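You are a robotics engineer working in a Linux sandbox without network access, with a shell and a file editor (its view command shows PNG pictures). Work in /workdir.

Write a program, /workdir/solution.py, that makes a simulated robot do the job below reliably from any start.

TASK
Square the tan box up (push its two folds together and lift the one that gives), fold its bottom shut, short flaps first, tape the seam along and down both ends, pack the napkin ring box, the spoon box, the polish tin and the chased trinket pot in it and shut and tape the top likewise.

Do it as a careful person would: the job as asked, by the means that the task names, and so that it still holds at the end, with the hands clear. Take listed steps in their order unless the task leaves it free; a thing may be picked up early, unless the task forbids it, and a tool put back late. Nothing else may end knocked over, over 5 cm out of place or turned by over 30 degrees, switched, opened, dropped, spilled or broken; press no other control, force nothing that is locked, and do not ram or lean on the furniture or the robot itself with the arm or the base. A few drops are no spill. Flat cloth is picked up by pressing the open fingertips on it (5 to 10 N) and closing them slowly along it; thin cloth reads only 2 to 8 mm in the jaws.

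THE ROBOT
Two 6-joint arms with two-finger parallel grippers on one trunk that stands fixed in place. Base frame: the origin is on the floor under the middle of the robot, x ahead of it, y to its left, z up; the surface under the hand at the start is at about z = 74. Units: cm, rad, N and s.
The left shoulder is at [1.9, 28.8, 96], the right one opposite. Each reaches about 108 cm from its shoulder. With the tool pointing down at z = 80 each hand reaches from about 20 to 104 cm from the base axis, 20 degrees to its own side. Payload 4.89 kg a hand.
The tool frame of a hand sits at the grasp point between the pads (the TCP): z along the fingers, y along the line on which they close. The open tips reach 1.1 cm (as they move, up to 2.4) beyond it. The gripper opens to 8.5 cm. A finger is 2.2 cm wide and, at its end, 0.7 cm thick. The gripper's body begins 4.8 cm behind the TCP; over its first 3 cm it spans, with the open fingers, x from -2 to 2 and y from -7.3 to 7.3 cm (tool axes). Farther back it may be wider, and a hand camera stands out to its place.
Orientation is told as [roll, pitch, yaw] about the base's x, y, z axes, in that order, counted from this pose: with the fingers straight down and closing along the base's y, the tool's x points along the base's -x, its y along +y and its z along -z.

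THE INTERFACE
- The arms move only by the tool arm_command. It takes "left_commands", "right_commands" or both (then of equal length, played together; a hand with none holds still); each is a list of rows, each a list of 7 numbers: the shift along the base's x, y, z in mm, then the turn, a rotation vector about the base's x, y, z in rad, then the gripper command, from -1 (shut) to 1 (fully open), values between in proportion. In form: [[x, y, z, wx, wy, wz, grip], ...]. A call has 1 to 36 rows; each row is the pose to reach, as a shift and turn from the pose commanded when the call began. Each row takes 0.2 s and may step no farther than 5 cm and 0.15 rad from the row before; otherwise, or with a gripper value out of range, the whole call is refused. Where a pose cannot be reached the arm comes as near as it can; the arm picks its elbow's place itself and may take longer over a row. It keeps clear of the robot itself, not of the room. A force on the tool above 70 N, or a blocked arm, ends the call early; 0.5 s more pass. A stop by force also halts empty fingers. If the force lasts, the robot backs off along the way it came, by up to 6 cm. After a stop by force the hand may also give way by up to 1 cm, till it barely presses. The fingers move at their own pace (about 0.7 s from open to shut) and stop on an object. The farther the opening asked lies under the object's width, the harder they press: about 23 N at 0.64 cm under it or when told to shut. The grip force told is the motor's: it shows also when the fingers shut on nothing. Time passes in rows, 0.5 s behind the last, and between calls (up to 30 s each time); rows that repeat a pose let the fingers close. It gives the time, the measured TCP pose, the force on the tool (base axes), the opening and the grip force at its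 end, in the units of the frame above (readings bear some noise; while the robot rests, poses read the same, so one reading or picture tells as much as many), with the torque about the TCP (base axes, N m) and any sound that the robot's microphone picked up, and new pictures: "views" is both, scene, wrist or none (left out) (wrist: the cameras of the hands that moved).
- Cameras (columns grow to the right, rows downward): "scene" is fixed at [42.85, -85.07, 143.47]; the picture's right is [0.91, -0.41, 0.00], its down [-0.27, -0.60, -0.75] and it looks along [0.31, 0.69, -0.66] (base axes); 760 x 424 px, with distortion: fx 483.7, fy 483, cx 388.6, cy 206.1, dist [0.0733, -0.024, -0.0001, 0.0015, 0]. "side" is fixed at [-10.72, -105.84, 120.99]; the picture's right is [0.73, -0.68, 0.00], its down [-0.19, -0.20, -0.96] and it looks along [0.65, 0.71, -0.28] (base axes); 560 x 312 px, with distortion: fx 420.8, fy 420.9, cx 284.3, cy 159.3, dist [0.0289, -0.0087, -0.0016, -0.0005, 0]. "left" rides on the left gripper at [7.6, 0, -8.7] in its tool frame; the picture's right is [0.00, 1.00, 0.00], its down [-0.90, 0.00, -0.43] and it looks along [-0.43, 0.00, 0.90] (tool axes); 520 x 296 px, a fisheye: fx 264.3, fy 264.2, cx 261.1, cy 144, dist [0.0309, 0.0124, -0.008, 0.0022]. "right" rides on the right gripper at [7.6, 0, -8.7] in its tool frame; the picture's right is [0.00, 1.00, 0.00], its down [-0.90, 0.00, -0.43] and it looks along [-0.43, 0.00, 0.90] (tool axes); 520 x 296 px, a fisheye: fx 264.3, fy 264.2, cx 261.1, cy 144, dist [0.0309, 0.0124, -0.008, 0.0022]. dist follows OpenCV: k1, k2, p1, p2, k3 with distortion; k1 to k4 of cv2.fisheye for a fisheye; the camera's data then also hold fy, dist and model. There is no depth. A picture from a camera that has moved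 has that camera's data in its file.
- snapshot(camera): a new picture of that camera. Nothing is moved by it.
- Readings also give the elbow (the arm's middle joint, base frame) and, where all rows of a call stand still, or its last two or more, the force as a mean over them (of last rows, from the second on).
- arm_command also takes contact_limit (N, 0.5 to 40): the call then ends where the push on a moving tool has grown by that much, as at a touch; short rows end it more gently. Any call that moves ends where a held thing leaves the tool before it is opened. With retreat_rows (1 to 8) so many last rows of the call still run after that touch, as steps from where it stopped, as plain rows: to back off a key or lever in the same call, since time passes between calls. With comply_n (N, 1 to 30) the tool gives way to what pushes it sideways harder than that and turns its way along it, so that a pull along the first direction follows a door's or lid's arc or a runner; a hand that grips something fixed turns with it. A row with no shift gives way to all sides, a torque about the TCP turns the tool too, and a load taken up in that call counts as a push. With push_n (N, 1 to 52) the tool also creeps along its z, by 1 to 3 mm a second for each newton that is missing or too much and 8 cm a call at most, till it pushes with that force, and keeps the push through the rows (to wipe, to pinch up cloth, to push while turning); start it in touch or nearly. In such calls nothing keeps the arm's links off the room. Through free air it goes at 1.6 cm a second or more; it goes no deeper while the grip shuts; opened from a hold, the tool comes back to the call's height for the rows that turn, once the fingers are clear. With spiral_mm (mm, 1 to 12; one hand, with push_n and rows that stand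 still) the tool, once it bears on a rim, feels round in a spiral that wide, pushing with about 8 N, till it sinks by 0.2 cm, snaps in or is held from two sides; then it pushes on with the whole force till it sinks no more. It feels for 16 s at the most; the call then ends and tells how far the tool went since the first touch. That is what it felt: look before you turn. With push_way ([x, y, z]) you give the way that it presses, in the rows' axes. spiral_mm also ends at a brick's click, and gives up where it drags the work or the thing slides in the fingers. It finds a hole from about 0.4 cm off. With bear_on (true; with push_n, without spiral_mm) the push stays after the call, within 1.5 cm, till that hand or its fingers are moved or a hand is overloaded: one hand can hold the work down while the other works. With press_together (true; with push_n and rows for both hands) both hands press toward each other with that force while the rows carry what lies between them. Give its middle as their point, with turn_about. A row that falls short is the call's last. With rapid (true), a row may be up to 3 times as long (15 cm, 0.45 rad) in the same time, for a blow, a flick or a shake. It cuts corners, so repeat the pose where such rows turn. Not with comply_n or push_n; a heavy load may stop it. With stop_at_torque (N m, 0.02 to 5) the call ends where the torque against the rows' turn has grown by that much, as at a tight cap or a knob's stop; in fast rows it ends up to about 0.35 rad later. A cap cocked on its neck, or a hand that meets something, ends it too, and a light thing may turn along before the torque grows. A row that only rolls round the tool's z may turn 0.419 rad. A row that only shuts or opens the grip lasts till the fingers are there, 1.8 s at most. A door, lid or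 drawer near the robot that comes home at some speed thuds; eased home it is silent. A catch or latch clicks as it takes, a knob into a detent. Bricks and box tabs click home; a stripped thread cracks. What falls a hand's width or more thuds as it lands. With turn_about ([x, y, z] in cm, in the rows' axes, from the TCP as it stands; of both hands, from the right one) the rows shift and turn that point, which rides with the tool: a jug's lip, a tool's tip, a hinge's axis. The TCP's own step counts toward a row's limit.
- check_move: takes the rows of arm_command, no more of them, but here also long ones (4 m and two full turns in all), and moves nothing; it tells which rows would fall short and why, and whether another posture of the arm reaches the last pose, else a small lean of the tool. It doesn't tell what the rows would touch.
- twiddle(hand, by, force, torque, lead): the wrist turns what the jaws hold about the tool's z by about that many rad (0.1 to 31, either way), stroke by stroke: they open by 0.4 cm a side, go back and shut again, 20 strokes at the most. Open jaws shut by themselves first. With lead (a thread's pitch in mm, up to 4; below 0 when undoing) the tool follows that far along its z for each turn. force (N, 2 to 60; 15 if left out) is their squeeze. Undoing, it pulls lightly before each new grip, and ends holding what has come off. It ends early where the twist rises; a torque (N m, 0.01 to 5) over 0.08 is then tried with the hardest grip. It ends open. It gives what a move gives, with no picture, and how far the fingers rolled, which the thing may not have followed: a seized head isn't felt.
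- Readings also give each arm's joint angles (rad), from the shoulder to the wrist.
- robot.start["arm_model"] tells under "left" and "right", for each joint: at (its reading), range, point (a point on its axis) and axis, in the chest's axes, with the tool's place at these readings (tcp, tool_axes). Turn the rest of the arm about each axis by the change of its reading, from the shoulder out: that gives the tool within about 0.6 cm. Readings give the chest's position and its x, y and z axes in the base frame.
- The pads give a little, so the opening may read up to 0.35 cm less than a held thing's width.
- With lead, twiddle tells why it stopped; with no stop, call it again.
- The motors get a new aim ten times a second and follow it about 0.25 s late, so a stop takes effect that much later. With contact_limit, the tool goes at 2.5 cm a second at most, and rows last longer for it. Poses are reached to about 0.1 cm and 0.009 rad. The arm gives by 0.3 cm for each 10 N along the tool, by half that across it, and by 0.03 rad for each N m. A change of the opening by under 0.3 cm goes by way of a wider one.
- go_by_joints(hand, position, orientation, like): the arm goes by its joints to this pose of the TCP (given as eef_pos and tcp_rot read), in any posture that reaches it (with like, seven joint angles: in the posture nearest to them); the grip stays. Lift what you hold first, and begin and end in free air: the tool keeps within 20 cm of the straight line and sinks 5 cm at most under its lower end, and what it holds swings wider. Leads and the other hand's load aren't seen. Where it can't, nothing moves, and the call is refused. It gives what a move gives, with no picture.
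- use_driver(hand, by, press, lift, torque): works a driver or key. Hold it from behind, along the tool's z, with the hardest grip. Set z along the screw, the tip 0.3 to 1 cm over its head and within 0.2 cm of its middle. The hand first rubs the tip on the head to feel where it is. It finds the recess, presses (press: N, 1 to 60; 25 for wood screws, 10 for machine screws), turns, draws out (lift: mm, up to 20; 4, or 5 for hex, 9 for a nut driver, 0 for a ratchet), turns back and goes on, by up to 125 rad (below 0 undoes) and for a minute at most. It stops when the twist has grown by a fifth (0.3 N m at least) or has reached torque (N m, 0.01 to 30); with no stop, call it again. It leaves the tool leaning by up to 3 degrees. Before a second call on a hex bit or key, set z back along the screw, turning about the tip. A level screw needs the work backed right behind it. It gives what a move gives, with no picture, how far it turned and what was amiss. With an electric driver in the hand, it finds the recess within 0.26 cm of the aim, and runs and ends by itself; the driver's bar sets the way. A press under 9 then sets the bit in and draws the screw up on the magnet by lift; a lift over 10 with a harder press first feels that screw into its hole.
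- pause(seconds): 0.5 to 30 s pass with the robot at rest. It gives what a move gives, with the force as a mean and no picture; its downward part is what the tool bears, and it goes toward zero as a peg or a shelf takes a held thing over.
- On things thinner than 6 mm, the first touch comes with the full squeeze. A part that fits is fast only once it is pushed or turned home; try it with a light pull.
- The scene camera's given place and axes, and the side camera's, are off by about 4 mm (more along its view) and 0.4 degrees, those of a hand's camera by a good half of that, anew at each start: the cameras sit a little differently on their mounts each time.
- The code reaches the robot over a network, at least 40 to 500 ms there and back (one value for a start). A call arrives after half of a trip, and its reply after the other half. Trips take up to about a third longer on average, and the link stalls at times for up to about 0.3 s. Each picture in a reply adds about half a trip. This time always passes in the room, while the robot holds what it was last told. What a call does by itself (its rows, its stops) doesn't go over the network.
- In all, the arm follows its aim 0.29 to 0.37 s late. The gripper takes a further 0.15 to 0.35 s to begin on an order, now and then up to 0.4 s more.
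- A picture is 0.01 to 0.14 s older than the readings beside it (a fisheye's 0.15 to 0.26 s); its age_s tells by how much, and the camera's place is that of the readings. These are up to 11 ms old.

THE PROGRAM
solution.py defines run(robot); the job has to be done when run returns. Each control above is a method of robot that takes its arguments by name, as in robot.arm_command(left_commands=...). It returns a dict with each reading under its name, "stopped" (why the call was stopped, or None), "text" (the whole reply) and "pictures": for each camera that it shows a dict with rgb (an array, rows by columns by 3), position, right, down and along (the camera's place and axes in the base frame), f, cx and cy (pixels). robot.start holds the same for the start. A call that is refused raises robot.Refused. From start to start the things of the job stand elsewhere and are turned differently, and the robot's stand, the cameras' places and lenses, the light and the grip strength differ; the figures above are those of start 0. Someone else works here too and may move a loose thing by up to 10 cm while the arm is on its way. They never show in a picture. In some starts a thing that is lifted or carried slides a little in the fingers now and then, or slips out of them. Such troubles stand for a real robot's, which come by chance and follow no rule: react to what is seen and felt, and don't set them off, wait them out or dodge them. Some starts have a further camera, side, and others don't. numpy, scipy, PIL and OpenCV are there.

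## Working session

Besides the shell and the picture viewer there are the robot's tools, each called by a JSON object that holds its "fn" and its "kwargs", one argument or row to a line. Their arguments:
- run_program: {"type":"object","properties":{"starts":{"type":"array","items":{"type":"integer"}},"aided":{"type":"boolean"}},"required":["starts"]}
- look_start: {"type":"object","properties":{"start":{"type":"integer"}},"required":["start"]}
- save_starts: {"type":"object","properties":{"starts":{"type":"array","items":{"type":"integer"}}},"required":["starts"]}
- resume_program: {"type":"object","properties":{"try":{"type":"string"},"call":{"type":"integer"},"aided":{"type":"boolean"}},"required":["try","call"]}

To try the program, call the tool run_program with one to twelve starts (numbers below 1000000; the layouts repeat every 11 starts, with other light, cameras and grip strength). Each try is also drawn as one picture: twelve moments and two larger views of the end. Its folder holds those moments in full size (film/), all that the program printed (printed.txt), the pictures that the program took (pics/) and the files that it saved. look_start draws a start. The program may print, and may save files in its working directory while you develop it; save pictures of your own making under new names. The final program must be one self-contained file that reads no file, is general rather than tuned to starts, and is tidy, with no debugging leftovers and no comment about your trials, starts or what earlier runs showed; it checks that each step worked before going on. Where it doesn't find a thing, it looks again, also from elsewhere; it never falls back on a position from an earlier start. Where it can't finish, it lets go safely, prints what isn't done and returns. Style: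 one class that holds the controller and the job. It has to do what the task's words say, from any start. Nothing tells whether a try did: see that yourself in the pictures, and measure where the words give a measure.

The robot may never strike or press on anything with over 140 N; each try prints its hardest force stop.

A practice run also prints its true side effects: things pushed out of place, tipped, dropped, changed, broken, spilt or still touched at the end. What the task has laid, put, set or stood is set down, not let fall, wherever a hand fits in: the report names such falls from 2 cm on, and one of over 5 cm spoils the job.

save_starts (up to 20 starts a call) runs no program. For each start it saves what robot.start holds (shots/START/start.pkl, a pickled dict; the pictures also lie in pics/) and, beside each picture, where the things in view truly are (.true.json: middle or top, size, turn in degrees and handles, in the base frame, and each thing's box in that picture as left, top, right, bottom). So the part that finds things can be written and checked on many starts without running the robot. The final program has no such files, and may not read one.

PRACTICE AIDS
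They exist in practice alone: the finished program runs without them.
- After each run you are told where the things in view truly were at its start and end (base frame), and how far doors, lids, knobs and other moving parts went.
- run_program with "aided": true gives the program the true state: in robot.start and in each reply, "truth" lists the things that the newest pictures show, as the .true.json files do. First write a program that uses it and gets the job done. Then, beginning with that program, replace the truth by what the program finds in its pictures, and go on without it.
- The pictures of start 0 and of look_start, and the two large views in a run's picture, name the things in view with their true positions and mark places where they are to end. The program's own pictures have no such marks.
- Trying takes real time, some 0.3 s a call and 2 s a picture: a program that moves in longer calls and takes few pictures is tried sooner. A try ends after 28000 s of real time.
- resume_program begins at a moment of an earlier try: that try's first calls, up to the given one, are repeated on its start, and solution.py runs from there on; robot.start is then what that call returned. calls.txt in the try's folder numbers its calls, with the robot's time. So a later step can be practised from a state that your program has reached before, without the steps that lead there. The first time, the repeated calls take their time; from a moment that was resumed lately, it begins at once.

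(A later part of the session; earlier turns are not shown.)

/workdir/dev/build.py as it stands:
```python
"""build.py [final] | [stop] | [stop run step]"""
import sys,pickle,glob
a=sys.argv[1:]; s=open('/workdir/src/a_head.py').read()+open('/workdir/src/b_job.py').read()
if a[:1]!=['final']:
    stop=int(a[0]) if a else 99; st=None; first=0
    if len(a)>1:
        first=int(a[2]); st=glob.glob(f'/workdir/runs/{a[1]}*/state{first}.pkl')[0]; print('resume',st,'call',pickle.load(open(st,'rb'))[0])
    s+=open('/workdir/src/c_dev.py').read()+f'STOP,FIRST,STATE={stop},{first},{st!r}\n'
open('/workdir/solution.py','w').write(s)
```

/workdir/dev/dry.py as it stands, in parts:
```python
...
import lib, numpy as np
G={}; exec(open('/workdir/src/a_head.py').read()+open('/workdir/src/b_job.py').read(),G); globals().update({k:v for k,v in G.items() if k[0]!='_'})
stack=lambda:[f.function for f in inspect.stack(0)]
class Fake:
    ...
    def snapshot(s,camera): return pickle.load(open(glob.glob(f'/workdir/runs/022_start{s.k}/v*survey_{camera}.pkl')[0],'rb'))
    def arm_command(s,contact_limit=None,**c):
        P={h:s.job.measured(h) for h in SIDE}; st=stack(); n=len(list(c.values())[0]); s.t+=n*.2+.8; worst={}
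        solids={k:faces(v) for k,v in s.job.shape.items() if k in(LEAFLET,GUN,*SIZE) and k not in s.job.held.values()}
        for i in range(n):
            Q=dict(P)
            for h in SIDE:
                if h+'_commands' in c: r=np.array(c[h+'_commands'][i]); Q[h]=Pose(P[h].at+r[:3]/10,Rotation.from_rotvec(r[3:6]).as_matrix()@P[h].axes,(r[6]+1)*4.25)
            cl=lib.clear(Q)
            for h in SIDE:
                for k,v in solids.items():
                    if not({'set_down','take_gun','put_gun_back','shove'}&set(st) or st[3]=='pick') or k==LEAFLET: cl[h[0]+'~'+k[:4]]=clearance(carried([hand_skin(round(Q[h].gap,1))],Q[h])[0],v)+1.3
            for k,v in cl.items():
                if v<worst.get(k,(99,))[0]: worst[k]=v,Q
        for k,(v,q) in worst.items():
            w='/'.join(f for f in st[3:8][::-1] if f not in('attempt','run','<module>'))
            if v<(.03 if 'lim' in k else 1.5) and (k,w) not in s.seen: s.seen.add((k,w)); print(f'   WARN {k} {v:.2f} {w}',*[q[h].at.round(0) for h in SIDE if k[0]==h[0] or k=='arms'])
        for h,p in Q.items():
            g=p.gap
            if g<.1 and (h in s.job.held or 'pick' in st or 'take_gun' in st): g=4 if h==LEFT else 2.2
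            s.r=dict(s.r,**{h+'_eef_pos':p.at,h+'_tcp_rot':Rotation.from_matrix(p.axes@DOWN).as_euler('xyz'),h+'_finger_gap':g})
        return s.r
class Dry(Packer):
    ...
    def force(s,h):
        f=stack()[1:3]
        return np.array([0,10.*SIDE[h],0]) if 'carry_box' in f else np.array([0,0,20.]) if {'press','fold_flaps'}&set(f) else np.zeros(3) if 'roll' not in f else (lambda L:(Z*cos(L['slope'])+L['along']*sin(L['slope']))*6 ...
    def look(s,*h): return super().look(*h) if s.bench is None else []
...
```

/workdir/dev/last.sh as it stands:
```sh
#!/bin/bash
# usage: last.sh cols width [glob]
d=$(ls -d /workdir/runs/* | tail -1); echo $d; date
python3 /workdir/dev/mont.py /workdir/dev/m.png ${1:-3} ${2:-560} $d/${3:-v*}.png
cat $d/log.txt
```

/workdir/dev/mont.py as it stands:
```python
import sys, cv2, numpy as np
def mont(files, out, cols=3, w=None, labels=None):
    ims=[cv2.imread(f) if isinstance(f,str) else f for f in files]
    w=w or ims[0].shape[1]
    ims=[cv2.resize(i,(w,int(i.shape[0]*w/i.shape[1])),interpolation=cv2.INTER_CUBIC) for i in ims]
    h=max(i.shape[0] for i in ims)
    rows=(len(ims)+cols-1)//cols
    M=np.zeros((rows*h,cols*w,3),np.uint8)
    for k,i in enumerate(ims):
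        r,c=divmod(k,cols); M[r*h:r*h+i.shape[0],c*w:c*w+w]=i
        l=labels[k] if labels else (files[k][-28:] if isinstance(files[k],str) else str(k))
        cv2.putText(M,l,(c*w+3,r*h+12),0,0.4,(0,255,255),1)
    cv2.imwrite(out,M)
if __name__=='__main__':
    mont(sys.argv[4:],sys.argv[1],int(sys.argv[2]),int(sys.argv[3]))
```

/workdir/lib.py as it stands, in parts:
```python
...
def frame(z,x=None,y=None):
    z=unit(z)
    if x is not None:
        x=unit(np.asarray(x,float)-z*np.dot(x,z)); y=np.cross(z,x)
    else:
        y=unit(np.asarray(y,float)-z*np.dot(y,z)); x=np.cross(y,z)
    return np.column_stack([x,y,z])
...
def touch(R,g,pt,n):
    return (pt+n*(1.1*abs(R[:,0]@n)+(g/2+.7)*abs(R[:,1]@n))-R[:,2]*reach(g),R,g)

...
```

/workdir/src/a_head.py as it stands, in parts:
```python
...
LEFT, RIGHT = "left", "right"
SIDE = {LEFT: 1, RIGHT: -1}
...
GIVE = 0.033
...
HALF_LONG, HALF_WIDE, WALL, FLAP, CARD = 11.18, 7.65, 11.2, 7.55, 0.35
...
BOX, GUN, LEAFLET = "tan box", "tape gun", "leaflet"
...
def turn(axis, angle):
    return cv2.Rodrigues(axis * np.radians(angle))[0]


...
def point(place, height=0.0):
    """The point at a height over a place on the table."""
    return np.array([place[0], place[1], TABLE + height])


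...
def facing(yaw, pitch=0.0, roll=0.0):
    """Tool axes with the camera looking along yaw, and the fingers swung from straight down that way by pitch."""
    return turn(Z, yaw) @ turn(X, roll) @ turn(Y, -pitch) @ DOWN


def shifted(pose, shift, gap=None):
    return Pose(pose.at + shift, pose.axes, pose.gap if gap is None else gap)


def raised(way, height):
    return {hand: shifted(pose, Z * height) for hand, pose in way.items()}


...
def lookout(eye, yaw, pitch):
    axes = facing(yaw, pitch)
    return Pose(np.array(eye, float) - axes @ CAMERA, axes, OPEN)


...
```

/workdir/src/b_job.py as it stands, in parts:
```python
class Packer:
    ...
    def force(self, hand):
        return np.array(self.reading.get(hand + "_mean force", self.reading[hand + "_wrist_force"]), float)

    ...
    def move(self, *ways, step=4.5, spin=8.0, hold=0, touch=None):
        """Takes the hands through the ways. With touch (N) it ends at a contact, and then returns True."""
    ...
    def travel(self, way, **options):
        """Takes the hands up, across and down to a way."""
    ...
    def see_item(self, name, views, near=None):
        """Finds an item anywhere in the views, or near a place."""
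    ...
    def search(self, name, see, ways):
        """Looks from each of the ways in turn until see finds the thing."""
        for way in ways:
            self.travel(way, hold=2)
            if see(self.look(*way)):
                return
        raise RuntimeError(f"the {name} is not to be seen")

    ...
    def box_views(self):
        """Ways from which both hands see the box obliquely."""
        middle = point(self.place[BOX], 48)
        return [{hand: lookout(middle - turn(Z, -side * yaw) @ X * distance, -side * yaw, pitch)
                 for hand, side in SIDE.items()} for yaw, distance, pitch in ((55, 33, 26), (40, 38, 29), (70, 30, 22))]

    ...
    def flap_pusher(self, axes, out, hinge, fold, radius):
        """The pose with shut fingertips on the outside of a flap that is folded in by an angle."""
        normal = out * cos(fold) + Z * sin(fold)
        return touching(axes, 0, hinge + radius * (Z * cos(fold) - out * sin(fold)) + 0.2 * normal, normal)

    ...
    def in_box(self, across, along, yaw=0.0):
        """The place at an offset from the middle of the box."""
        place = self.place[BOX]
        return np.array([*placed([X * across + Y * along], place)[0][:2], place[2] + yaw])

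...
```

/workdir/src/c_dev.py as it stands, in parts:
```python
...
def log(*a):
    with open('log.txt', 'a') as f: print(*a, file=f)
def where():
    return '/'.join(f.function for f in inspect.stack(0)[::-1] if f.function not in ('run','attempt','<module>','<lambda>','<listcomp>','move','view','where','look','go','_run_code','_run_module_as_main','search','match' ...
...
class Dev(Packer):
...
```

```bash
cd /workdir && python3 - <<'E'
s=open('dev/dry.py').read()
s=s.replace("stack=lambda:[f.function for f in inspect.stack(0)]","stack=lambda:[f.function for f in inspect.stack(0) if f.function[0]!='<']")
s=s.replace("f=stack()[1:3]","f=stack()[1:3]")
s=s.replace("or st[3]=='pick')","or 'pick' in st[3:5] and 'travel' not in st or st[3]=='park')")
s=s.replace("(inspect.stack(0)[1].frame.f_locals)","(inspect.stack(0)[1].frame.f_locals)")
open('dev/dry.py','w').write(s)
E
time python3 dev/dry.py 7 6 2>&1 | cut -c1-260 | head -60
```

```text
start 7
  park polish tin [75. 17.  0.] -> [74. 18.  0.] (0, 0, 0) 0.2s
   WARN left reach -1.00 pack/look_into_box/search/travel [ 70.  -8. 109.]
   WARN left reach -1.00 pack/find_box/search/travel [ 70.  -8. 109.]
   WARN l~poli 1.21 pack [73.  2. 78.]
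   WARN l~chas 1.20 pack [ 73. -12.  79.]
The box is packed, and taped at the bottom and the top.
  bench [73.   -5.44  0.  ] leaflet [113.66 -10.05  -0.41] time 728
start 6
  park polish tin [72. 17.  0.] -> [74. 24.  0.] (340, 0, 0) 0.3s
  park napkin ring box [101.  13. -41.] -> [ 92.  18. -41.] (0, 25, 0) 0.3s
  park spoon box [ 82.  13. 100.] -> [ 82.  32. 100.] (180, 0, 0) 0.3s
   WARN left reach -1.00 pack/look_into_box/search/travel [ 71.  -6. 109.]
   WARN left reach -1.00 pack/find_box/search/travel [ 71.  -6. 109.]
   WARN l~poli 1.21 pack [73.  4. 78.]
   WARN l~chas 1.20 pack [ 73. -10.  79.]
The box is packed, and taped at the bottom and the top.
  bench [73.   -2.59  0.  ] leaflet [115.05 -18.4    5.82] time 777
real	0m16.413s
user	0m16.328s
sys	0m0.149s
```

```bash
cd /workdir && python3 dev/build.py 6 && tail -2 solution.py
```

```text
    d.run()
STOP,FIRST,STATE=6,0,None
```

{"fn": "run_program", "kwargs": {
  "starts": [7],
  "aided": true
}}

```text
start 7: the program ran to its end; ended at 40 s after 20 calls; force stops 0; side effects: order carton back is still touched; order carton left is still touched; picture: runs/023_start7/film.png
truly, at the start (base frame, cm): tan box middle [76.5, -2.5, 74.2], turned -90.0 degrees; napkin ring box middle [79.1, 32.4, 76.2], turned 133.0 degrees; tan box inside top [71.5, -2.5, 81.8], turned -90.0 degrees; spoon box middle [65.6, 31.2, 75.3], turned 130.0 degrees; polish tin middle [75.6, 16.8, 75.5], turned 123.0 degrees; chased trinket pot middle [95.1, 10.9, 75.9], turned -151.0 degrees; tan box right bottom flap middle [67.5, -21.0, 74.4], turned to -0.0 degrees (shut 90.0, open 0.0); tan box back bottom flap middle [67.1, -17.5, 75.1], turned to 0.0 degrees (shut 90.0, open 0.0); tan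 box right wall middle [76.5, -21.0, 74.4], turned to 2.0 degrees (shut 90.0, open 0.0); tan box back wall middle [76.5, -17.5, 75.1], turned to 178.0 degrees (shut 90.0, open 0.0); tan box right top flap middle [85.5, -21.0, 74.4], turned to -0.0 degrees (shut 90.0, open 0.0); blue tape gun middle [78.9, -43.6, 76.9], turned 10.0 degrees; tan box back top flap middle [85.9, -17.5, 75.1], turned to 0.0 degrees (shut 90.0, open 0.0); tan box front bottom flap middle [67.1, -2.5, 74.2], turned to 0.0 degrees (shut 90.0, open 0.0); tan box left bottom flap middle [67.5, 1.0, 74.8], turned to 0.0 degrees (shut 90.0, open 0.0); tan box left wall middle [76.5, 1.0, 74.8], turned to 2.0 degrees (shut 90.0, open 0.0)
truly, at the end (base frame, cm): tan box middle [76.5, -2.5, 74.3], turned -90.0 degrees; napkin ring box middle [79.1, 32.4, 76.2], turned 133.0 degrees; tan box inside top [71.5, -2.6, 82.0], turned -90.0 degrees; spoon box middle [65.6, 31.2, 75.3], turned 130.0 degrees; polish tin middle [76.2, 18.1, 75.5], turned 123.0 degrees; chased trinket pot middle [95.1, 10.9, 75.9], turned -151.0 degrees; tan box left wall middle [76.5, 1.0, 75.1], turned to 2.0 degrees (shut 90.0, open 0.0); tan box right wall middle [76.5, -21.0, 74.3], turned to 2.0 degrees (shut 90.0, open 0.0); tan box back wall middle [76.5, -17.5, 75.0], turned to 178.0 degrees (shut 90.0, open 0.0); tan box left bottom flap middle [67.5, 1.0, 75.1], turned to 0.0 degrees (shut 90.0, open 0.0); tan box right bottom flap middle [67.5, -21.0, 74.3], turned to -0.0 degrees (shut 90.0, open 0.0); tan box back bottom flap middle [67.1, -17.5, 75.0], turned to 0.0 degrees (shut 90.0, open 0.0); tan box front bottom flap middle [67.1, -2.5, 74.3], turned to 0.0 degrees (shut 90.0, open 0.0); tan box right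 top flap middle [85.5, -21.0, 74.3], turned to -0.0 degrees (shut 90.0, open 0.0); tan box left top flap middle [85.5, 1.0, 75.1], turned to 0.0 degrees (shut 90.0, open 0.0); tan box back top flap middle [85.9, -17.5, 75.0], turned to 0.0 degrees (shut 90.0, open 0.0)
truly, parts that move: tan box right bottom flap turns from 90 (shut) to 0 (open) degrees: -0 at the start, -0 to -0 on the way, -0 at the end; tan box back bottom flap turns from 90 (shut) to 0 (open) degrees: 0 at the start, 0 to 0 on the way, 0 at the end; tan box right wall turns from 90 (shut) to 0 (open) degrees: 2 at the start, 2 to 2 on the way, 2 at the end; tan box back wall turns from 90 (shut) to 0 (open) degrees: 178 at the start, 178 to 178 on the way, 178 at the end; tan box right top flap turns from 90 (shut) to 0 (open) degrees: -0 at the start, -0 to -0 on the way, -0 at the end; tan box back top flap turns from 90 (shut) to 0 (open) degrees: 0 at the start, 0 to 0 on the way, 0 at the end; tan box front bottom flap turns from 90 (shut) to 0 (open) degrees: 0 at the start, 0 to 0 on the way, 0 at the end; tan box left bottom flap turns from 90 (shut) to 0 (open) degrees: 0 at the start, 0 to 0 on the way, 0 at the end
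Stopped, because the fingers do not bear on the card. Not done: draw the carton in, open the carton, square the carton up, stand it bottom up, fold the short flaps of the bottom.
```

```bash
cd /workdir && dev/last.sh 4 450 | cut -c1-230
```

```text
/workdir/runs/023_start7
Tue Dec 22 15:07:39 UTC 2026
=== step 0 find the things (call 0) 15:06:39
1 [3] survey/travel l [ 51.9  16.  118.9] F[ 0 -1  0] g8.5 r [ 52.  -42.  118.8] F[-1  0  0] g8.5
   SEE tape gun [ 70.15 -46.64   9.65] c=0.83 
   SEE tan box [76.03 -2.03  0.55  2.  ] c=0.97 TRUE [76.5 -2.5 74.2] 0.0 
   SEE leaflet [113.91 -10.11  -0.5 ] c=0.73 
   SEE napkin ring box [ 78.52  32.   -47.11] c=0.96 TRUE [79.1, 32.4, 76.2] 133.0 0
   SEE spoon box [ 65.23  30.96 131.4 ] c=0.89 TRUE [65.6, 31.2, 75.3] 130.0 0
   SEE polish tin [74.94 16.5   0.  ] c=0.83 TRUE [75.6, 16.8, 75.5] 123.0 0
   SEE chased trinket pot [94.08 10.82  0.  ] c=0.86 TRUE [95.1, 10.9, 75.9] -151.0 0
=== step 1 make room (call 3) 15:06:45
4 [9] clear_bench/park/pick/travel l [75.  16.2 85.7] F[1 0 0] g7.4
   SEE polish tin [75.47 16.73  0.  ] c=0.87 TRUE [75.6, 16.8, 75.5] 123.0 0
6 [10] clear_bench/park/pick l [75.5 16.8 81.4] F[ 1 -1  0] g7.4
7 [13] clear_bench/park/pick l [75.4 16.8 76.6] F[ 1 -1 -1] g7.4
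8 [16] clear_bench/park/pick l [75.4 16.8 76.6] F[0 0 0] g5.4
9 [17] clear_bench/park/pick l [75.3 16.9 78.8] F[ 0  0 -1] g5.4
10 [19] clear_bench/park l [75.9 18.2 83.4] F[-1  0  0] g5.4
11 [21] clear_bench/park/set_down l [76.1 18.2 78.2] F[ 1  0 -1] g5.4
12 [24] clear_bench/park/set_down l [75.9 18.1 76.7] F[1 0 1] g5.4 stopped in row 10 (left hand): the force on the tool changed by as much as was asked; the commanded pose now lies on the row's line, as far along as t
13 [26] clear_bench/park/set_down l [75.9 18.1 76.7] F[0 0 0] g6.4
14 [27] clear_bench/park l [76.1 18.2 85.7] F[ 1 -1  0] g6.4
=== step 2 draw the carton in (call 14) 15:07:06
15 [31] draw_carton_in/find_flat_carton/travel l [ 52.   16.  118.8] F[-1  0  0] g8.5 r [ 51.9 -42.  119.1] F[0 0 0] g8.5
   SEE tan box [76.02 -2.02  0.52  2.  ] c=0.97 TRUE [76.5 -2.5 74.2] 0.0 
18 [36] draw_carton_in/travel l [75.2  1.5 79.4] F[ 0  0 -1] g0.0 r [ 75.7 -20.8  79. ] F[0 0 0] g0.0
19 [38] draw_carton_in/press l [75.3  1.4 77.7] F[0 0 0] g0.0 r [ 75.8 -20.7  77.5] F[0 0 0] g0.0
20 [40] draw_carton_in/press l [75.3  1.5 77.6] F[0 0 3] g0.0 r [ 75.8 -20.7  77.4] F[-1  0  6] g0.0
!!! TROUBLE the fingers do not bear on the card
```

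```bash
cd /workdir && cat > dev/ed.py <<'E'
def rep(path,*pairs):
    path='/workdir/'+path; s=open(path).read()
    for a,b in zip(pairs[::2],pairs[1::2]):
        assert s.count(a)==1,(s.count(a),a); s=s.replace(a,b)
    open(path,'w').write(s)
def method(name,text,path='src/b_job.py'):
    import re
    path='/workdir/'+path; s=open(path).read(); ind='    ' if 'b_job' in path else ''
    m=re.search(r'^%sdef %s\(.*?(?=^%s(def |# |@)|^def |^class |\Z)'%(ind,name,ind),s,re.S|re.M); assert m,name
    old=m.group(0); tail=old[len(old.rstrip('\n')):]
    open(path,'w').write(s[:m.start()]+(text.strip('\n')+tail if text.strip() else '')+s[m.end():])
B='src/b_job.py'; A='src/a_head.py'
E
cat > /tmp/e.py <<'E'
import sys; sys.path.insert(0,'/workdir/dev')
from ed import *
method('press','''
    def press(self, way, force):
        """Lets the fingertips bear down with about that force from poses in which they just touch."""
        self.move(raised(way, -force * GIVE / 2), step=0.5, hold=3)
        for _ in range(5):
            missing = {hand: force - self.force(hand)[2] for hand in way}
            if max(map(abs, missing.values())) < force / 4:
                return
            self.move({hand: shifted(self.aim[hand], -Z * np.clip(missing[hand] * GIVE, -0.5, 0.6)) for hand in way},
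                      step=0.5, hold=3)
        if min(self.force(hand)[2] for hand in way) < force / 3:
            raise RuntimeError("the fingers do not bear on the card")
''')
method('look_into_box','''
    def look_into_box(self, name, near):
        """Checks from above that an item lies in the box, and notes where."""
        place = self.place[BOX]
        ways = [{**self.box_views()[0], RIGHT: lookout(point(self.in_box(0, back), 42), place[2] - 90, pitch)}
                for back, pitch in ((0, -18), (-3, -24))]
        self.search(name, lambda views: self.see_item(name, views[1:], near), ways)
''')
E
python3 /tmp/e.py; python3 dev/dry.py 7 2>&1 | cut -c1-200 | head; python3 dev/build.py 6 023 2
```

```text
start 7
  park polish tin [75. 17.  0.] -> [74. 18.  0.] (0, 0, 0) 0.3s
   WARN l~poli 1.21 pack [73.  2. 78.]
   WARN l~chas 1.20 pack [ 73. -12.  79.]
The box is packed, and taped at the bottom and the top.
  bench [73.   -5.44  0.  ] leaflet [113.66 -10.05  -0.41] time 740
resume /workdir/runs/023_start7/state2.pkl call 14
```

{"fn": "resume_program", "kwargs": {
  "try": "023_start7",
  "call": 14,
  "aided": true
}}

```text
start 7: the program ran to its end; ended at 151 s after 49 calls; force stops 0; side effects: none; picture: runs/024_start7/film.png
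truly, at the start (base frame, cm): tan box middle [76.5, -2.5, 74.2], turned -90.0 degrees; napkin ring box middle [79.1, 32.4, 76.2], turned 133.0 degrees; tan box inside top [71.5, -2.5, 81.8], turned -90.0 degrees; spoon box middle [65.6, 31.2, 75.3], turned 130.0 degrees; polish tin middle [75.6, 16.8, 75.5], turned 123.0 degrees; chased trinket pot middle [95.1, 10.9, 75.9], turned -151.0 degrees; tan box right bottom flap middle [67.5, -21.0, 74.4], turned to -0.0 degrees (shut 90.0, open 0.0); tan box back bottom flap middle [67.1, -17.5, 75.1], turned to 0.0 degrees (shut 90.0, open 0.0); tan box right wall middle [76.5, -21.0, 74.4], turned to 2.0 degrees (shut 90.0, open 0.0); tan box back wall middle [76.5, -17.5, 75.1], turned to 178.0 degrees (shut 90.0, open 0.0); tan box right top flap middle [85.5, -21.0, 74.4], turned to -0.0 degrees (shut 90.0, open 0.0); blue tape gun middle [78.9, -43.6, 76.9], turned 10.0 degrees; tan box back top flap middle [85.9, -17.5, 75.1], turned to 0.0 degrees (shut 90.0, open 0.0); tan box front bottom flap middle [67.1, -2.5, 74.2], turned to 0.0 degrees (shut 90.0, open 0.0); tan box left bottom flap middle [67.5, 1.0, 74.8], turned to 0.0 degrees (shut 90.0, open 0.0); tan box left wall middle [76.5, 1.0, 74.8], turned to 2.0 degrees (shut 90.0, open 0.0)
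truly, at the end (base frame, cm): tan box middle [65.4, -5.3, 87.1], turned -92.0 degrees; napkin ring box middle [79.1, 32.4, 76.2], turned 133.0 degrees; tan box inside top [73.1, -5.5, 92.1], turned -92.0 degrees; spoon box middle [65.6, 31.2, 75.3], turned 130.0 degrees; polish tin middle [76.2, 18.1, 75.5], turned 123.0 degrees; chased trinket pot middle [95.1, 10.9, 75.9], turned -151.0 degrees; tan box right bottom flap middle [72.8, -16.5, 96.1], turned to -0.0 degrees (shut 90.0, open 0.0); tan box left bottom flap middle [73.5, 5.9, 96.1], turned to 0.0 degrees (shut 90.0, open 0.0); tan box front bottom flap middle [65.4, -5.3, 96.5], turned to 0.0 degrees (shut 90.0, open 0.0); tan box right wall middle [72.8, -16.5, 87.1], turned to 91.6 degrees (shut 90.0, open 0.0); tan box left wall middle [73.5, 5.9, 87.1], turned to 91.6 degrees (shut 90.0, open 0.0); tan box back bottom flap middle [80.8, -5.3, 96.5], turned to 0.0 degrees (shut 90.0, open 0.0); tan box back wall middle [80.8, -5.3, 87.1], turned to 88.4 degrees (shut 90.0, open 0.0); tan box right top flap middle [72.8, -16.5, 78.2], turned to -0.0 degrees (shut 90.0, open 0.0); tan box left top flap middle [73.5, 5.9, 78.2], turned to 0.0 degrees (shut 90.0, open 0.0); tan box front top flap middle [65.5, -5.3, 77.8], turned to 0.7 degrees (shut 90.0, open 0.0)
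truly, parts that move: tan box right bottom flap turns from 90 (shut) to 0 (open) degrees: -0 at the start, -0 to -0 on the way, -0 at the end; tan box back bottom flap turns from 90 (shut) to 0 (open) degrees: 0 at the start, 0 to 0 on the way, 0 at the end; tan box right wall turns from 90 (shut) to 0 (open) degrees: 2 at the start, 2 to 135 on the way, 91.6 at the end; tan box back wall turns from 90 (shut) to 0 (open) degrees: 178 at the start, 45 to 178 on the way, 88.4 at the end; tan box right top flap turns from 90 (shut) to 0 (open) degrees: -0 at the start, -0 to -0 on the way, -0 at the end; tan box back top flap turns from 90 (shut) to 0 (open) degrees: 0 at the start, -0.3 to 0 on the way, -0.3 at the end; tan box front bottom flap turns from 90 (shut) to 0 (open) degrees: 0 at the start, -0.1 to 0.2 on the way, 0 at the end; tan box left bottom flap turns from 90 (shut) to 0 (open) degrees: 0 at the start, 0 to 0 on the way, 0 at the end
The box is packed, and taped at the bottom and the top.
```

```bash
cd /workdir && dev/last.sh 4 450 | cut -c1-200
```

```text
/workdir/runs/024_start7
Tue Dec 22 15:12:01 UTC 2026
=== step 2 draw the carton in (call 14) 15:09:39
15 [31] draw_carton_in/find_flat_carton/travel l [ 52.   16.  118.8] F[-1  0  0] g8.5 r [ 51.9 -42.  119.1] F[0 0 0] g8.5
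   SEE tan box [75.98 -1.98  0.67  2.  ] c=0.97 TRUE [76.5 -2.5 74.2] 0.0 
18 [36] draw_carton_in/travel l [75.2  1.6 79.5] F[ 1 -2  0] g0.0 r [ 75.7 -20.8  79.1] F[0 0 0] g0.0
19 [38] draw_carton_in/press l [75.2  1.5 77.7] F[0 0 0] g0.0 r [ 75.7 -20.7  77.5] F[0 0 1] g0.0
20 [40] draw_carton_in/press l [75.1  1.5 77.6] F[ 0 -1  3] g0.0 r [ 75.7 -20.6  77.4] F[-1  0  6] g0.0
21 [42] draw_carton_in/press l [75.2  1.5 77.4] F[-2  0  5] g0.0 r [ 75.7 -20.6  77.5] F[-2  1  9] g0.0
22 [44] draw_carton_in/press l [75.2  1.5 77.3] F[-2  0  5] g0.0 r [ 75.7 -20.6  77.5] F[-1  0 11] g0.0
23 [45] draw_carton_in/press l [75.2  1.5 77.3] F[-1  0  9] g0.0 r [ 75.7 -20.6  77.5] F[-1  0 10] g0.0
24 [49] draw_carton_in l [72.4 -1.6 77.3] F[0 2 7] g0.0 r [ 72.7 -23.9  77.5] F[ 2  5 12] g0.0
25 [51] draw_carton_in l [72.4 -1.7 79.8] F[-1 -1  0] g0.0 r [ 72.4 -24.   80. ] F[0 0 0] g0.0
26 [55] draw_carton_in/find_flat_carton/travel l [ 51.8  15.9 119.3] F[0 0 0] g8.5 r [ 52.1 -41.7 119.1] F[-1  0  0] g8.5
   SEE tan box [73.09 -5.29  0.12  2.  ] c=0.97 TRUE [73.7 -5.7 74.2] -1.0 
=== step 3 open the carton (call 28) 15:10:09
29 [60] open_carton/travel l [73.1  8.5 78.7] F[0 1 0] g6.0 r [ 73.1 -33.7  78.3] F[0 0 0] g6.0
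30 [62] open_carton l [73.   8.  75.9] F[0 0 1] g6.0 r [ 73.1 -33.7  76. ] F[-1  0  0] g6.0
31 [64] open_carton l [73.1  6.8 75.9] F[1 3 4] g6.1 r [ 73.  -32.4  76.1] F[ 1 -1 -1] g6.0
32 [69] open_carton r [ 73.1 -31.2  76.9] F[  1 -37   1] g6.0
34 [79] open_carton l [73.1  7.5 76.1] F[-1 -1  4] g6.1 r [ 73.  -19.1  89.5] F[ 1 -2  0] g6.0
35 [83] open_carton r [ 73.  -31.2  80.8] F[ 0 -1  0] g6.0
36 [84] open_carton l [73.3  8.3 78.8] F[-1 -1  0] g6.1 r [ 72.9 -32.2  83.9] F[0 0 0] g6.0
37 [88] open_carton/find_box/travel l [ 60.4  13.  117. ] F[-1  0  0] g8.5 r [ 60.1 -23.6 117.9] F[0 0 0] g8.5
   SEE tan box [73.   -5.31  1.   32.47] c=0.98 TRUE [73.5 -5.3 74.2] 0.0 leftW=32.3 rightW=32.3
=== step 4 square the carton up (call 39) 15:10:46
40 [92] square_carton/travel l [56.3 -7.7 79.2] F[0 0 0] g0.0 r [ 73.5 -32.8  78.7] F[0 1 0] g6.0
41 [94] square_carton l [60.2 -7.5 78.3] F[ 0  0 -1] g0.0
42 [96] square_carton/press l [60.1 -7.5 76.9] F[0 0 1] g0.0
43 [98] square_carton/press l [60.1 -7.6 76.8] F[-1  2 12] g0.0
44 [100] square_carton/press l [60.  -7.6 76.8] F[ 0  4 19] g0.0
46 [112] square_carton r [73.3 -8.3 85.5] F[ -2 -14  12] g6.2
48 [118] square_carton r [ 73.3 -23.5  88. ] F[0 0 0] g6.0
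49 [120] square_carton l [56.  -7.5 78.8] F[ 0  0 -1] g0.0
50 [124] square_carton/find_box/travel l [ 59.9  13.2 117.5] F[0 0 0] g8.5 r [ 60.2 -23.7 117.3] F[-1  0  0] g8.5
   SEE tan box [73.22 -4.87  1.32 81.43] c=0.96 TRUE [73.6 -5.  74.2] 1.0 leftW=82.3 rightW=82.3
=== step 5 stand it bottom up (call 52) 15:11:19
53 [129] stand_bottom_up/tip_box/carry_box/travel l [72.1 13.8 89.4] F[0 0 0] g6.0 r [ 72.9 -26.   89.4] F[0 0 0] g6.0
54 [131] stand_bottom_up/tip_box/carry_box l [72.3  8.7 82.2] F[ 0 -1  1] g6.0 r [ 72.7 -21.   82.5] F[ 0 -1  0] g6.0
55 [133] stand_bottom_up/tip_box/carry_box l [72.4  7.1 82.3] F[-1 14  2] g6.1 r [ 72.7 -19.3  82.6] F[  0 -13   0] g6.1
56 [140] stand_bottom_up/tip_box/carry_box l [74.1  7.8 89.5] F[ 1 15  0] g6.1 r [ 73.7 -18.5  89.8] F[  0 -14  -1] g6.1
57 [142] stand_bottom_up/tip_box/carry_box l [74.   7.9 88.1] F[ 1 16  4] g6.2 r [ 73.6 -18.5  88.3] F[ -1 -13   4] g6.1
59 [145] stand_bottom_up/tip_box/carry_box l [73.6  9.1 88.1] F[0 0 0] g6.0 r [ 73.6 -19.8  87.9] F[0 0 0] g6.1
60 [147] stand_bottom_up/tip_box/carry_box l [72.9 13.6 93.4] F[ 0 -1  0] g6.0 r [ 72.8 -24.2  93.2] F[-1  0  0] g6.1
61 [150] stand_bottom_up/find_box/travel l [ 60.2  13.3 117.7] F[0 0 0] g8.5 r [ 60.2 -23.4 117.7] F[0 0 0] g8.5
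   SEE tan box [72.91 -5.07 -1.56  0.25  0.99  5.03  1.32 -0.64] c=0.91 TRUE [73.1 -5.3 87.1] -2.0 frontT=0.7 leftW=91.6 rightW=91.6
=== step 6 fold the short flaps of the bottom (call 63) 15:11:44
```

```bash
cd /workdir && python3 dev/build.py 12 024 6
```

```text
resume /workdir/runs/024_start7/state6.pkl call 63
```

{"fn": "resume_program", "kwargs": {
  "try": "024_start7",
  "call": 63,
  "aided": true
}}

```text
start 7: the program ran to its end; ended at 202 s after 20 calls; force stops 1, the hardest at 81 N; side effects: order carton back bottom is still touched; order carton front bottom is still touched; picture: runs/025_start7/film.png
truly, at the start (base frame, cm): tan box middle [76.5, -2.5, 74.2], turned -90.0 degrees; napkin ring box middle [79.1, 32.4, 76.2], turned 133.0 degrees; tan box inside top [71.5, -2.5, 81.8], turned -90.0 degrees; spoon box middle [65.6, 31.2, 75.3], turned 130.0 degrees; polish tin middle [75.6, 16.8, 75.5], turned 123.0 degrees; chased trinket pot middle [95.1, 10.9, 75.9], turned -151.0 degrees; tan box right bottom flap middle [67.5, -21.0, 74.4], turned to -0.0 degrees (shut 90.0, open 0.0); tan box back bottom flap middle [67.1, -17.5, 75.1], turned to 0.0 degrees (shut 90.0, open 0.0); tan box right wall middle [76.5, -21.0, 74.4], turned to 2.0 degrees (shut 90.0, open 0.0); tan box back wall middle [76.5, -17.5, 75.1], turned to 178.0 degrees (shut 90.0, open 0.0); tan box right top flap middle [85.5, -21.0, 74.4], turned to -0.0 degrees (shut 90.0, open 0.0); blue tape gun middle [78.9, -43.6, 76.9], turned 10.0 degrees; tan box back top flap middle [85.9, -17.5, 75.1], turned to 0.0 degrees (shut 90.0, open 0.0); tan box front bottom flap middle [67.1, -2.5, 74.2], turned to 0.0 degrees (shut 90.0, open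 0.0); tan box left bottom flap middle [67.5, 1.0, 74.8], turned to 0.0 degrees (shut 90.0, open 0.0); tan box left wall middle [76.5, 1.0, 74.8], turned to 2.0 degrees (shut 90.0, open 0.0)
truly, at the end (base frame, cm): tan box middle [68.3, -10.2, 87.1], turned -44.0 degrees; napkin ring box middle [79.1, 32.4, 76.2], turned 133.0 degrees; tan box inside top [73.7, -4.7, 92.1], turned -44.0 degrees; spoon box middle [65.6, 31.2, 75.3], turned 130.0 degrees; polish tin middle [76.2, 18.1, 75.5], turned 123.0 degrees; chased trinket pot middle [95.1, 10.9, 75.9], turned -151.0 degrees; tan box front bottom flap middle [69.2, -9.3, 96.3], turned to 18.9 degrees (shut 90.0, open 0.0); tan box back bottom flap middle [78.1, 0.0, 96.3], turned to 18.8 degrees (shut 90.0, open 0.0); tan box left bottom flap middle [68.3, 0.5, 92.9], turned to 81.3 degrees (shut 90.0, open 0.0); tan box right bottom flap middle [79.0, -9.8, 92.9], turned to 81.4 degrees (shut 90.0, open 0.0); tan box back wall middle [79.0, 0.9, 87.1], turned to 90.1 degrees (shut 90.0, open 0.0); tan box left wall middle [65.6, 3.1, 87.1], turned to 89.9 degrees (shut 90.0, open 0.0); tan box right wall middle [81.7, -12.4, 87.1], turned to 89.9 degrees (shut 90.0, open 0.0); tan box front top flap middle [68.3, -10.3, 77.8], turned to -1.7 degrees (shut 90.0, open 0.0); tan box back top flap middle [78.8, 0.7, 77.8], turned to 4.0 degrees (shut 90.0, open 0.0); tan box left top flap middle [65.6, 3.1, 78.1], turned to 0.0 degrees (shut 90.0, open 0.0)
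truly, parts that move: tan box right bottom flap turns from 90 (shut) to 0 (open) degrees: -0 at the start, -0 to 147.3 on the way, 81.4 at the end; tan box back bottom flap turns from 90 (shut) to 0 (open) degrees: 0 at the start, 0 to 18.9 on the way, 18.8 at the end; tan box right wall turns from 90 (shut) to 0 (open) degrees: 2 at the start, 2 to 135 on the way, 89.9 at the end; tan box back wall turns from 90 (shut) to 0 (open) degrees: 178 at the start, 45 to 178 on the way, 90.1 at the end; tan box right top flap turns from 90 (shut) to 0 (open) degrees: -0 at the start, -0 to -0 on the way, -0 at the end; tan box back top flap turns from 90 (shut) to 0 (open) degrees: 0 at the start, -0.3 to 4 on the way, 4 at the end; tan box front bottom flap turns from 90 (shut) to 0 (open) degrees: 0 at the start, -0.1 to 19.1 on the way, 18.9 at the end; tan box left bottom flap turns from 90 (shut) to 0 (open) degrees: 0 at the start, 0 to 147.4 on the way, 81.3 at the end
Stopped, because a hand ran into something. Not done: fold the long flaps of the bottom, tape the bottom, lay the box on its side, stand it top up, pack the spoon box.
```

```bash
cd /workdir && dev/last.sh 4 450 | cut -c1-200
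```

```text
/workdir/runs/025_start7
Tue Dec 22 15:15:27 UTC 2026
=== step 6 fold the short flaps of the bottom (call 63) 15:14:12
64 [154] fold_short_flaps/fold_flaps/travel l [ 73.4  12.7 104. ] F[0 0 0] g0.0 r [ 72.3 -22.9 104. ] F[1 0 0] g0.0
65 [156] fold_short_flaps/fold_flaps l [73.2 11.4 98.9] F[0 1 0] g0.0 r [ 72.4 -22.   99. ] F[-2  0  0] g0.0
66 [164] fold_short_flaps/fold_flaps l [73.   3.2 91.5] F[ 0 -2  3] g0.0 r [ 72.7 -13.8  91.4] F[0 2 3] g0.0
67 [168] fold_short_flaps/fold_flaps l [ 73.1   6.  105.4] F[0 0 1] g0.0 r [ 72.6 -16.7 105.6] F[0 0 1] g0.0
68 [170] fold_short_flaps/find_box/travel l [ 60.   13.3 117.5] F[-1  0  0] g8.5 r [ 60.  -23.9 117.5] F[-1  0  0] g8.5
   SEE tan box [72.82 -5.22 -1.53 -0.6  85.   85.    1.53 -1.  ] c=0.92 TRUE [73.1  -5.35 87.1 ] -2.0 frontT=0.6 leftB=80.3 leftW=89.5 rightB=80.5 rightW=89.5
=== step 7 turn the box for taping the bottom (call 70) 15:14:35
71 [175] swivel_box/carry_box/travel l [73.3 14.3 95. ] F[0 0 0] g6.0 r [ 71.7 -24.7  94.9] F[ 0 -1  0] g6.0
72 [177] swivel_box/carry_box l [73.1  9.2 88. ] F[ 0 -1  1] g6.0 r [ 71.9 -19.8  88. ] F[0 0 0] g6.0
73 [179] swivel_box/carry_box l [73.4  7.8 88.1] F[ 0 17  1] g6.1 r [ 71.9 -18.5  87.9] F[ -1 -17   0] g6.1
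74 [183] swivel_box/carry_box l [63.7  3.9 89. ] F[-11  11   0] g6.1 r [ 82.1 -15.   88.7] F[ 12 -12  -1] g6.1
75 [184] swivel_box/carry_box l [63.6  3.7 88.2] F[-12  11   1] g6.1 r [ 82.1 -15.   88.1] F[ 13 -12  -1] g6.1
76 [186] swivel_box/carry_box l [62.8  4.5 88. ] F[-1  0  0] g6.0 r [ 82.8 -15.5  88. ] F[0 0 0] g6.0
77 [188] swivel_box/carry_box l [59.8  7.8 93.1] F[0 0 0] g6.0 r [ 85.9 -19.   92.8] F[ 0  0 -1] g6.0
78 [192] swivel_box/find_box/travel l [ 60.2  12.6 117.3] F[0 0 0] g8.5 r [ 60.1 -23.3 117.4] F[-1  0  0] g8.5
   SEE tan box [72.96 -4.94 45.71 -0.77 85.   85.    1.33  1.54] c=0.94 TRUE [73.2  -5.05 87.1 ] 46.0 leftB=80.2 leftW=89.1 rightB=80.4 rightW=89.1
=== step 8 fold the long flaps of the bottom (call 80) 15:14:56
81 [196] fold_long_flaps/fold_flaps/travel l [ 82.7   6.4 104.5] F[0 1 1] g0.0 r [ 63.3 -15.9 104.1] F[0 0 0] g0.0
82 [198] fold_long_flaps/fold_flaps l [81.8  5.6 99.4] F[ 1  0 -1] g0.0 r [ 64.2 -15.2  99.4] F[0 0 0] g0.0
83 [202] fold_long_flaps/fold_flaps l [ 77.9   1.6 100. ] F[5 4 3] g0.0 r [ 68.9 -10.7  99.9] F[-6 -6  4] g0.0 stops so far: 1, the hardest at 81 N stopped in row 17 (right hand): the force on the too
!!! TROUBLE a hand ran into something
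```

```bash
cd /workdir && python3 dev/build.py 12 024 6 && cat >> solution.py <<'E'
def xp(s):
    def T(tag):
        r=s.robot.snapshot(camera='scene'); log(tag,r['time'],' '.join(t['name'][8:]+'=%g'%t['now'] for t in r['truth'] if 'now' in t and ('left bottom' in t['name'] or 'right bottom' in t['name'])))
    place=s.place[BOX]; out=turn(Z,place[2])@Y; middle=point(place,s.rim-.45)
    def way(fold,radius=None):
        radius=radius or np.interp(fold,[0,90,135],[5.3,5,4.5])
        return {h:s.flap_pusher(facing(-90*sd,np.interp(fold,[100,160],[20,0])),out*sd,middle+out*sd*HALF_LONG,fold,radius) for h,sd in SIDE.items()}
    s.travel(way(-25,11)); s.move(way(-35,6.5),step=1.5); s.move(*[way(f) for f in range(-20,61,10)],step=.7)
    def stroke(last,wait):
        s.move(*[way(f) for f in np.linspace(60,last,12)],step=.9,hold=4); T(f'at {last}')
        if wait: s.reading=s.robot.pause(seconds=wait)
        s.move(*[way(f) for f in np.linspace(last,55,7)],step=1.8); T(f'rest after {last} wait {wait}')
    stroke(140,0); stroke(140,0); stroke(140,0); stroke(140,10); stroke(140,25); s.robot.pause(seconds=20); T('later'); stroke(150,0); stroke(160,0); stroke(170,0)
Dev.run=xp
E
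```

```text
resume /workdir/runs/024_start7/state6.pkl call 63
```

{"fn": "resume_program", "kwargs": {
  "try": "024_start7",
  "call": 63,
  "aided": true
}}

```text
start 7: the program crashed; ended at 165 s after 5 calls; force stops 0; side effects: order carton left bottom is still touched; order carton right bottom is still touched; picture: runs/026_start7/film.png
truly, at the start (base frame, cm): tan box middle [76.5, -2.5, 74.2], turned -90.0 degrees; napkin ring box middle [79.1, 32.4, 76.2], turned 133.0 degrees; tan box inside top [71.5, -2.5, 81.8], turned -90.0 degrees; spoon box middle [65.6, 31.2, 75.3], turned 130.0 degrees; polish tin middle [75.6, 16.8, 75.5], turned 123.0 degrees; chased trinket pot middle [95.1, 10.9, 75.9], turned -151.0 degrees; tan box right bottom flap middle [67.5, -21.0, 74.4], turned to -0.0 degrees (shut 90.0, open 0.0); tan box back bottom flap middle [67.1, -17.5, 75.1], turned to 0.0 degrees (shut 90.0, open 0.0); tan box right wall middle [76.5, -21.0, 74.4], turned to 2.0 degrees (shut 90.0, open 0.0); tan box back wall middle [76.5, -17.5, 75.1], turned to 178.0 degrees (shut 90.0, open 0.0); tan box right top flap middle [85.5, -21.0, 74.4], turned to -0.0 degrees (shut 90.0, open 0.0); blue tape gun middle [78.9, -43.6, 76.9], turned 10.0 degrees; tan box back top flap middle [85.9, -17.5, 75.1], turned to 0.0 degrees (shut 90.0, open 0.0); tan box front bottom flap middle [67.1, -2.5, 74.2], turned to 0.0 degrees (shut 90.0, open 0.0); tan box left bottom flap middle [67.5, 1.0, 74.8], turned to 0.0 degrees (shut 90.0, open 0.0); tan box left wall middle [76.5, 1.0, 74.8], turned to 2.0 degrees (shut 90.0, open 0.0)
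truly, at the end (base frame, cm): tan box middle [65.4, -5.0, 87.1], turned -92.0 degrees; napkin ring box middle [79.1, 32.4, 76.2], turned 133.0 degrees; tan box inside top [73.1, -5.2, 92.1], turned -92.0 degrees; spoon box middle [65.6, 31.2, 75.3], turned 130.0 degrees; polish tin middle [76.2, 18.1, 75.5], turned 123.0 degrees; chased trinket pot middle [95.1, 10.9, 75.9], turned -151.0 degrees; tan box left bottom flap middle [73.3, 3.2, 89.5], turned to 137.6 degrees (shut 90.0, open 0.0); tan box right bottom flap middle [72.9, -14.0, 89.4], turned to 138.8 degrees (shut 90.0, open 0.0); tan box right wall middle [72.8, -16.5, 87.1], turned to 89.0 degrees (shut 90.0, open 0.0); tan box left wall middle [73.4, 5.8, 87.1], turned to 89.0 degrees (shut 90.0, open 0.0); tan box front bottom flap middle [65.4, -5.0, 96.5], turned to 0.0 degrees (shut 90.0, open 0.0); tan box back bottom flap middle [80.8, -5.7, 96.5], turned to 0.0 degrees (shut 90.0, open 0.0); tan box back wall middle [80.8, -5.7, 87.1], turned to 91.0 degrees (shut 90.0, open 0.0); tan box right top flap middle [72.8, -16.5, 78.2], turned to -0.0 degrees (shut 90.0, open 0.0); tan box left top flap middle [73.4, 5.8, 78.2], turned to 0.0 degrees (shut 90.0, open 0.0); tan box front top flap middle [65.5, -5.0, 77.8], turned to 0.7 degrees (shut 90.0, open 0.0)
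truly, parts that move: tan box right bottom flap turns from 90 (shut) to 0 (open) degrees: -0 at the start, -0 to 138.8 on the way, 138.8 at the end; tan box back bottom flap turns from 90 (shut) to 0 (open) degrees: 0 at the start, 0 to 0 on the way, 0 at the end; tan box right wall turns from 90 (shut) to 0 (open) degrees: 2 at the start, 2 to 91.6 on the way, 89 at the end; tan box back wall turns from 90 (shut) to 0 (open) degrees: 178 at the start, 88.4 to 178 on the way, 91 at the end; tan box right top flap turns from 90 (shut) to 0 (open) degrees: -0 at the start, -0 to -0 on the way, -0 at the end; tan box back top flap turns from 90 (shut) to 0 (open) degrees: 0 at the start, 0 to 0 on the way, 0 at the end; tan box front bottom flap turns from 90 (shut) to 0 (open) degrees: 0 at the start, 0 to 0 on the way, 0 at the end; tan box left bottom flap turns from 90 (shut) to 0 (open) degrees: 0 at the start, 0 to 137.6 on the way, 137.6 at the end
Traceback (most recent call last):
  File "solution.py", line 1291, in run
    d.run()
    ~~~~~^^
  File "solution.py", line 1305, in xp
    stroke(140,0); stroke(140,0); stroke(140,0); stroke(140,10); stroke(140,25); s.robot.pause(seconds=20); T('later'); stroke(150,0); stroke(160,0); stroke(170,0)
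    ~~~~~~^^^^^^^
  File "solution.py", line 1302, in stroke
    s.move(*[way(f) for f in np.linspace(60,last,12)],step=.9,hold=4); T(f'at {last}')
                                                                       ~^^^^^^^^^^^^^^
  File "solution.py", line 1295, in T
    r=s.robot.snapshot(camera='scene'); log(tag,r['time'],' '.join(t['name'][8:]+'=%g'%t['now'] for t in r['truth'] if 'now' in t and ('left bottom' in t['name'] or 'right bottom' in t['name'])))
                                                ~^^^^^^^^
KeyError: 'time'
```

```bash
cd /workdir && cut -c1-150 $(ls -d runs/* | tail -1)/log.txt | tail -n +4
```

```text
67 [165] xp/stroke l [73.   2.2 92. ] F[ 0 -2  4] g0.0 r [ 72.7 -13.1  92. ] F[1 3 3] g0.0
```

```bash
cd /workdir && sed -i "s/log(tag,r\['time'\],/log(tag,/" solution.py
```

```text
(no output)
```

{"fn": "resume_program", "kwargs": {
  "try": "024_start7",
  "call": 63,
  "aided": true
}}

```text
start 7: the program ran to its end; ended at 278 s after 39 calls; force stops 0; side effects: none; picture: runs/027_start7/film.png
truly, at the start (base frame, cm): tan box middle [76.5, -2.5, 74.2], turned -90.0 degrees; napkin ring box middle [79.1, 32.4, 76.2], turned 133.0 degrees; tan box inside top [71.5, -2.5, 81.8], turned -90.0 degrees; spoon box middle [65.6, 31.2, 75.3], turned 130.0 degrees; polish tin middle [75.6, 16.8, 75.5], turned 123.0 degrees; chased trinket pot middle [95.1, 10.9, 75.9], turned -151.0 degrees; tan box right bottom flap middle [67.5, -21.0, 74.4], turned to -0.0 degrees (shut 90.0, open 0.0); tan box back bottom flap middle [67.1, -17.5, 75.1], turned to 0.0 degrees (shut 90.0, open 0.0); tan box right wall middle [76.5, -21.0, 74.4], turned to 2.0 degrees (shut 90.0, open 0.0); tan box back wall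 middle [76.5, -17.5, 75.1], turned to 178.0 degrees (shut 90.0, open 0.0); tan box right top flap middle [85.5, -21.0, 74.4], turned to -0.0 degrees (shut 90.0, open 0.0); blue tape gun middle [78.9, -43.6, 76.9], turned 10.0 degrees; tan box back top flap middle [85.9, -17.5, 75.1], turned to 0.0 degrees (shut 90.0, open 0.0); tan box front bottom flap middle [67.1, -2.5, 74.2], turned to 0.0 degrees (shut 90.0, open 0.0); tan box left bottom flap middle [67.5, 1.0, 74.8], turned to 0.0 degrees (shut 90.0, open 0.0); tan box left wall middle [76.5, 1.0, 74.8], turned to 2.0 degrees (shut 90.0, open 0.0)
truly, at the end (base frame, cm): tan box middle [65.2, -4.8, 87.1], turned -91.0 degrees; napkin ring box middle [79.1, 32.4, 76.2], turned 133.0 degrees; tan box inside top [72.9, -5.0, 92.1], turned -91.0 degrees; spoon box middle [65.6, 31.2, 75.3], turned 130.0 degrees; polish tin middle [76.2, 18.1, 75.5], turned 123.0 degrees; chased trinket pot middle [95.1, 10.9, 75.9], turned -151.0 degrees; tan box right bottom flap middle [72.9, -13.0, 90.8], turned to 112.8 degrees (shut 90.0, open 0.0); tan box left bottom flap middle [72.9, 2.4, 90.8], turned to 112.7 degrees (shut 90.0, open 0.0); tan box right wall middle [72.6, -16.5, 87.1], turned to 87.2 degrees (shut 90.0, open 0.0); tan box left wall middle [73.2, 5.9, 87.1], turned to 87.2 degrees (shut 90.0, open 0.0); tan box back bottom flap middle [80.6, -5.8, 96.5], turned to 0.0 degrees (shut 90.0, open 0.0); tan box front bottom flap middle [65.2, -4.8, 96.5], turned to 0.0 degrees (shut 90.0, open 0.0); tan box back wall middle [80.6, -5.8, 87.1], turned to 92.8 degrees (shut 90.0, open 0.0); tan box right top flap middle [72.6, -16.5, 78.2], turned to -0.0 degrees (shut 90.0, open 0.0); tan box left top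 flap middle [73.2, 5.9, 78.2], turned to 0.0 degrees (shut 90.0, open 0.0); tan box back top flap middle [80.5, -5.8, 77.8], turned to 0.6 degrees (shut 90.0, open 0.0)
truly, parts that move: tan box right bottom flap turns from 90 (shut) to 0 (open) degrees: -0 at the start, -0 to 170.7 on the way, 112.8 at the end; tan box back bottom flap turns from 90 (shut) to 0 (open) degrees: 0 at the start, 0 to 0 on the way, 0 at the end; tan box right wall turns from 90 (shut) to 0 (open) degrees: 2 at the start, 2 to 91.6 on the way, 87.2 at the end; tan box back wall turns from 90 (shut) to 0 (open) degrees: 178 at the start, 88.4 to 178 on the way, 92.8 at the end; tan box right top flap turns from 90 (shut) to 0 (open) degrees: -0 at the start, -0 to -0 on the way, -0 at the end; tan box back top flap turns from 90 (shut) to 0 (open) degrees: 0 at the start, 0 to 0.6 on the way, 0.6 at the end; tan box front bottom flap turns from 90 (shut) to 0 (open) degrees: 0 at the start, 0 to 0 on the way, 0 at the end; tan box left bottom flap turns from 90 (shut) to 0 (open) degrees: 0 at the start, 0 to 167.6 on the way, 112.7 at the end
```

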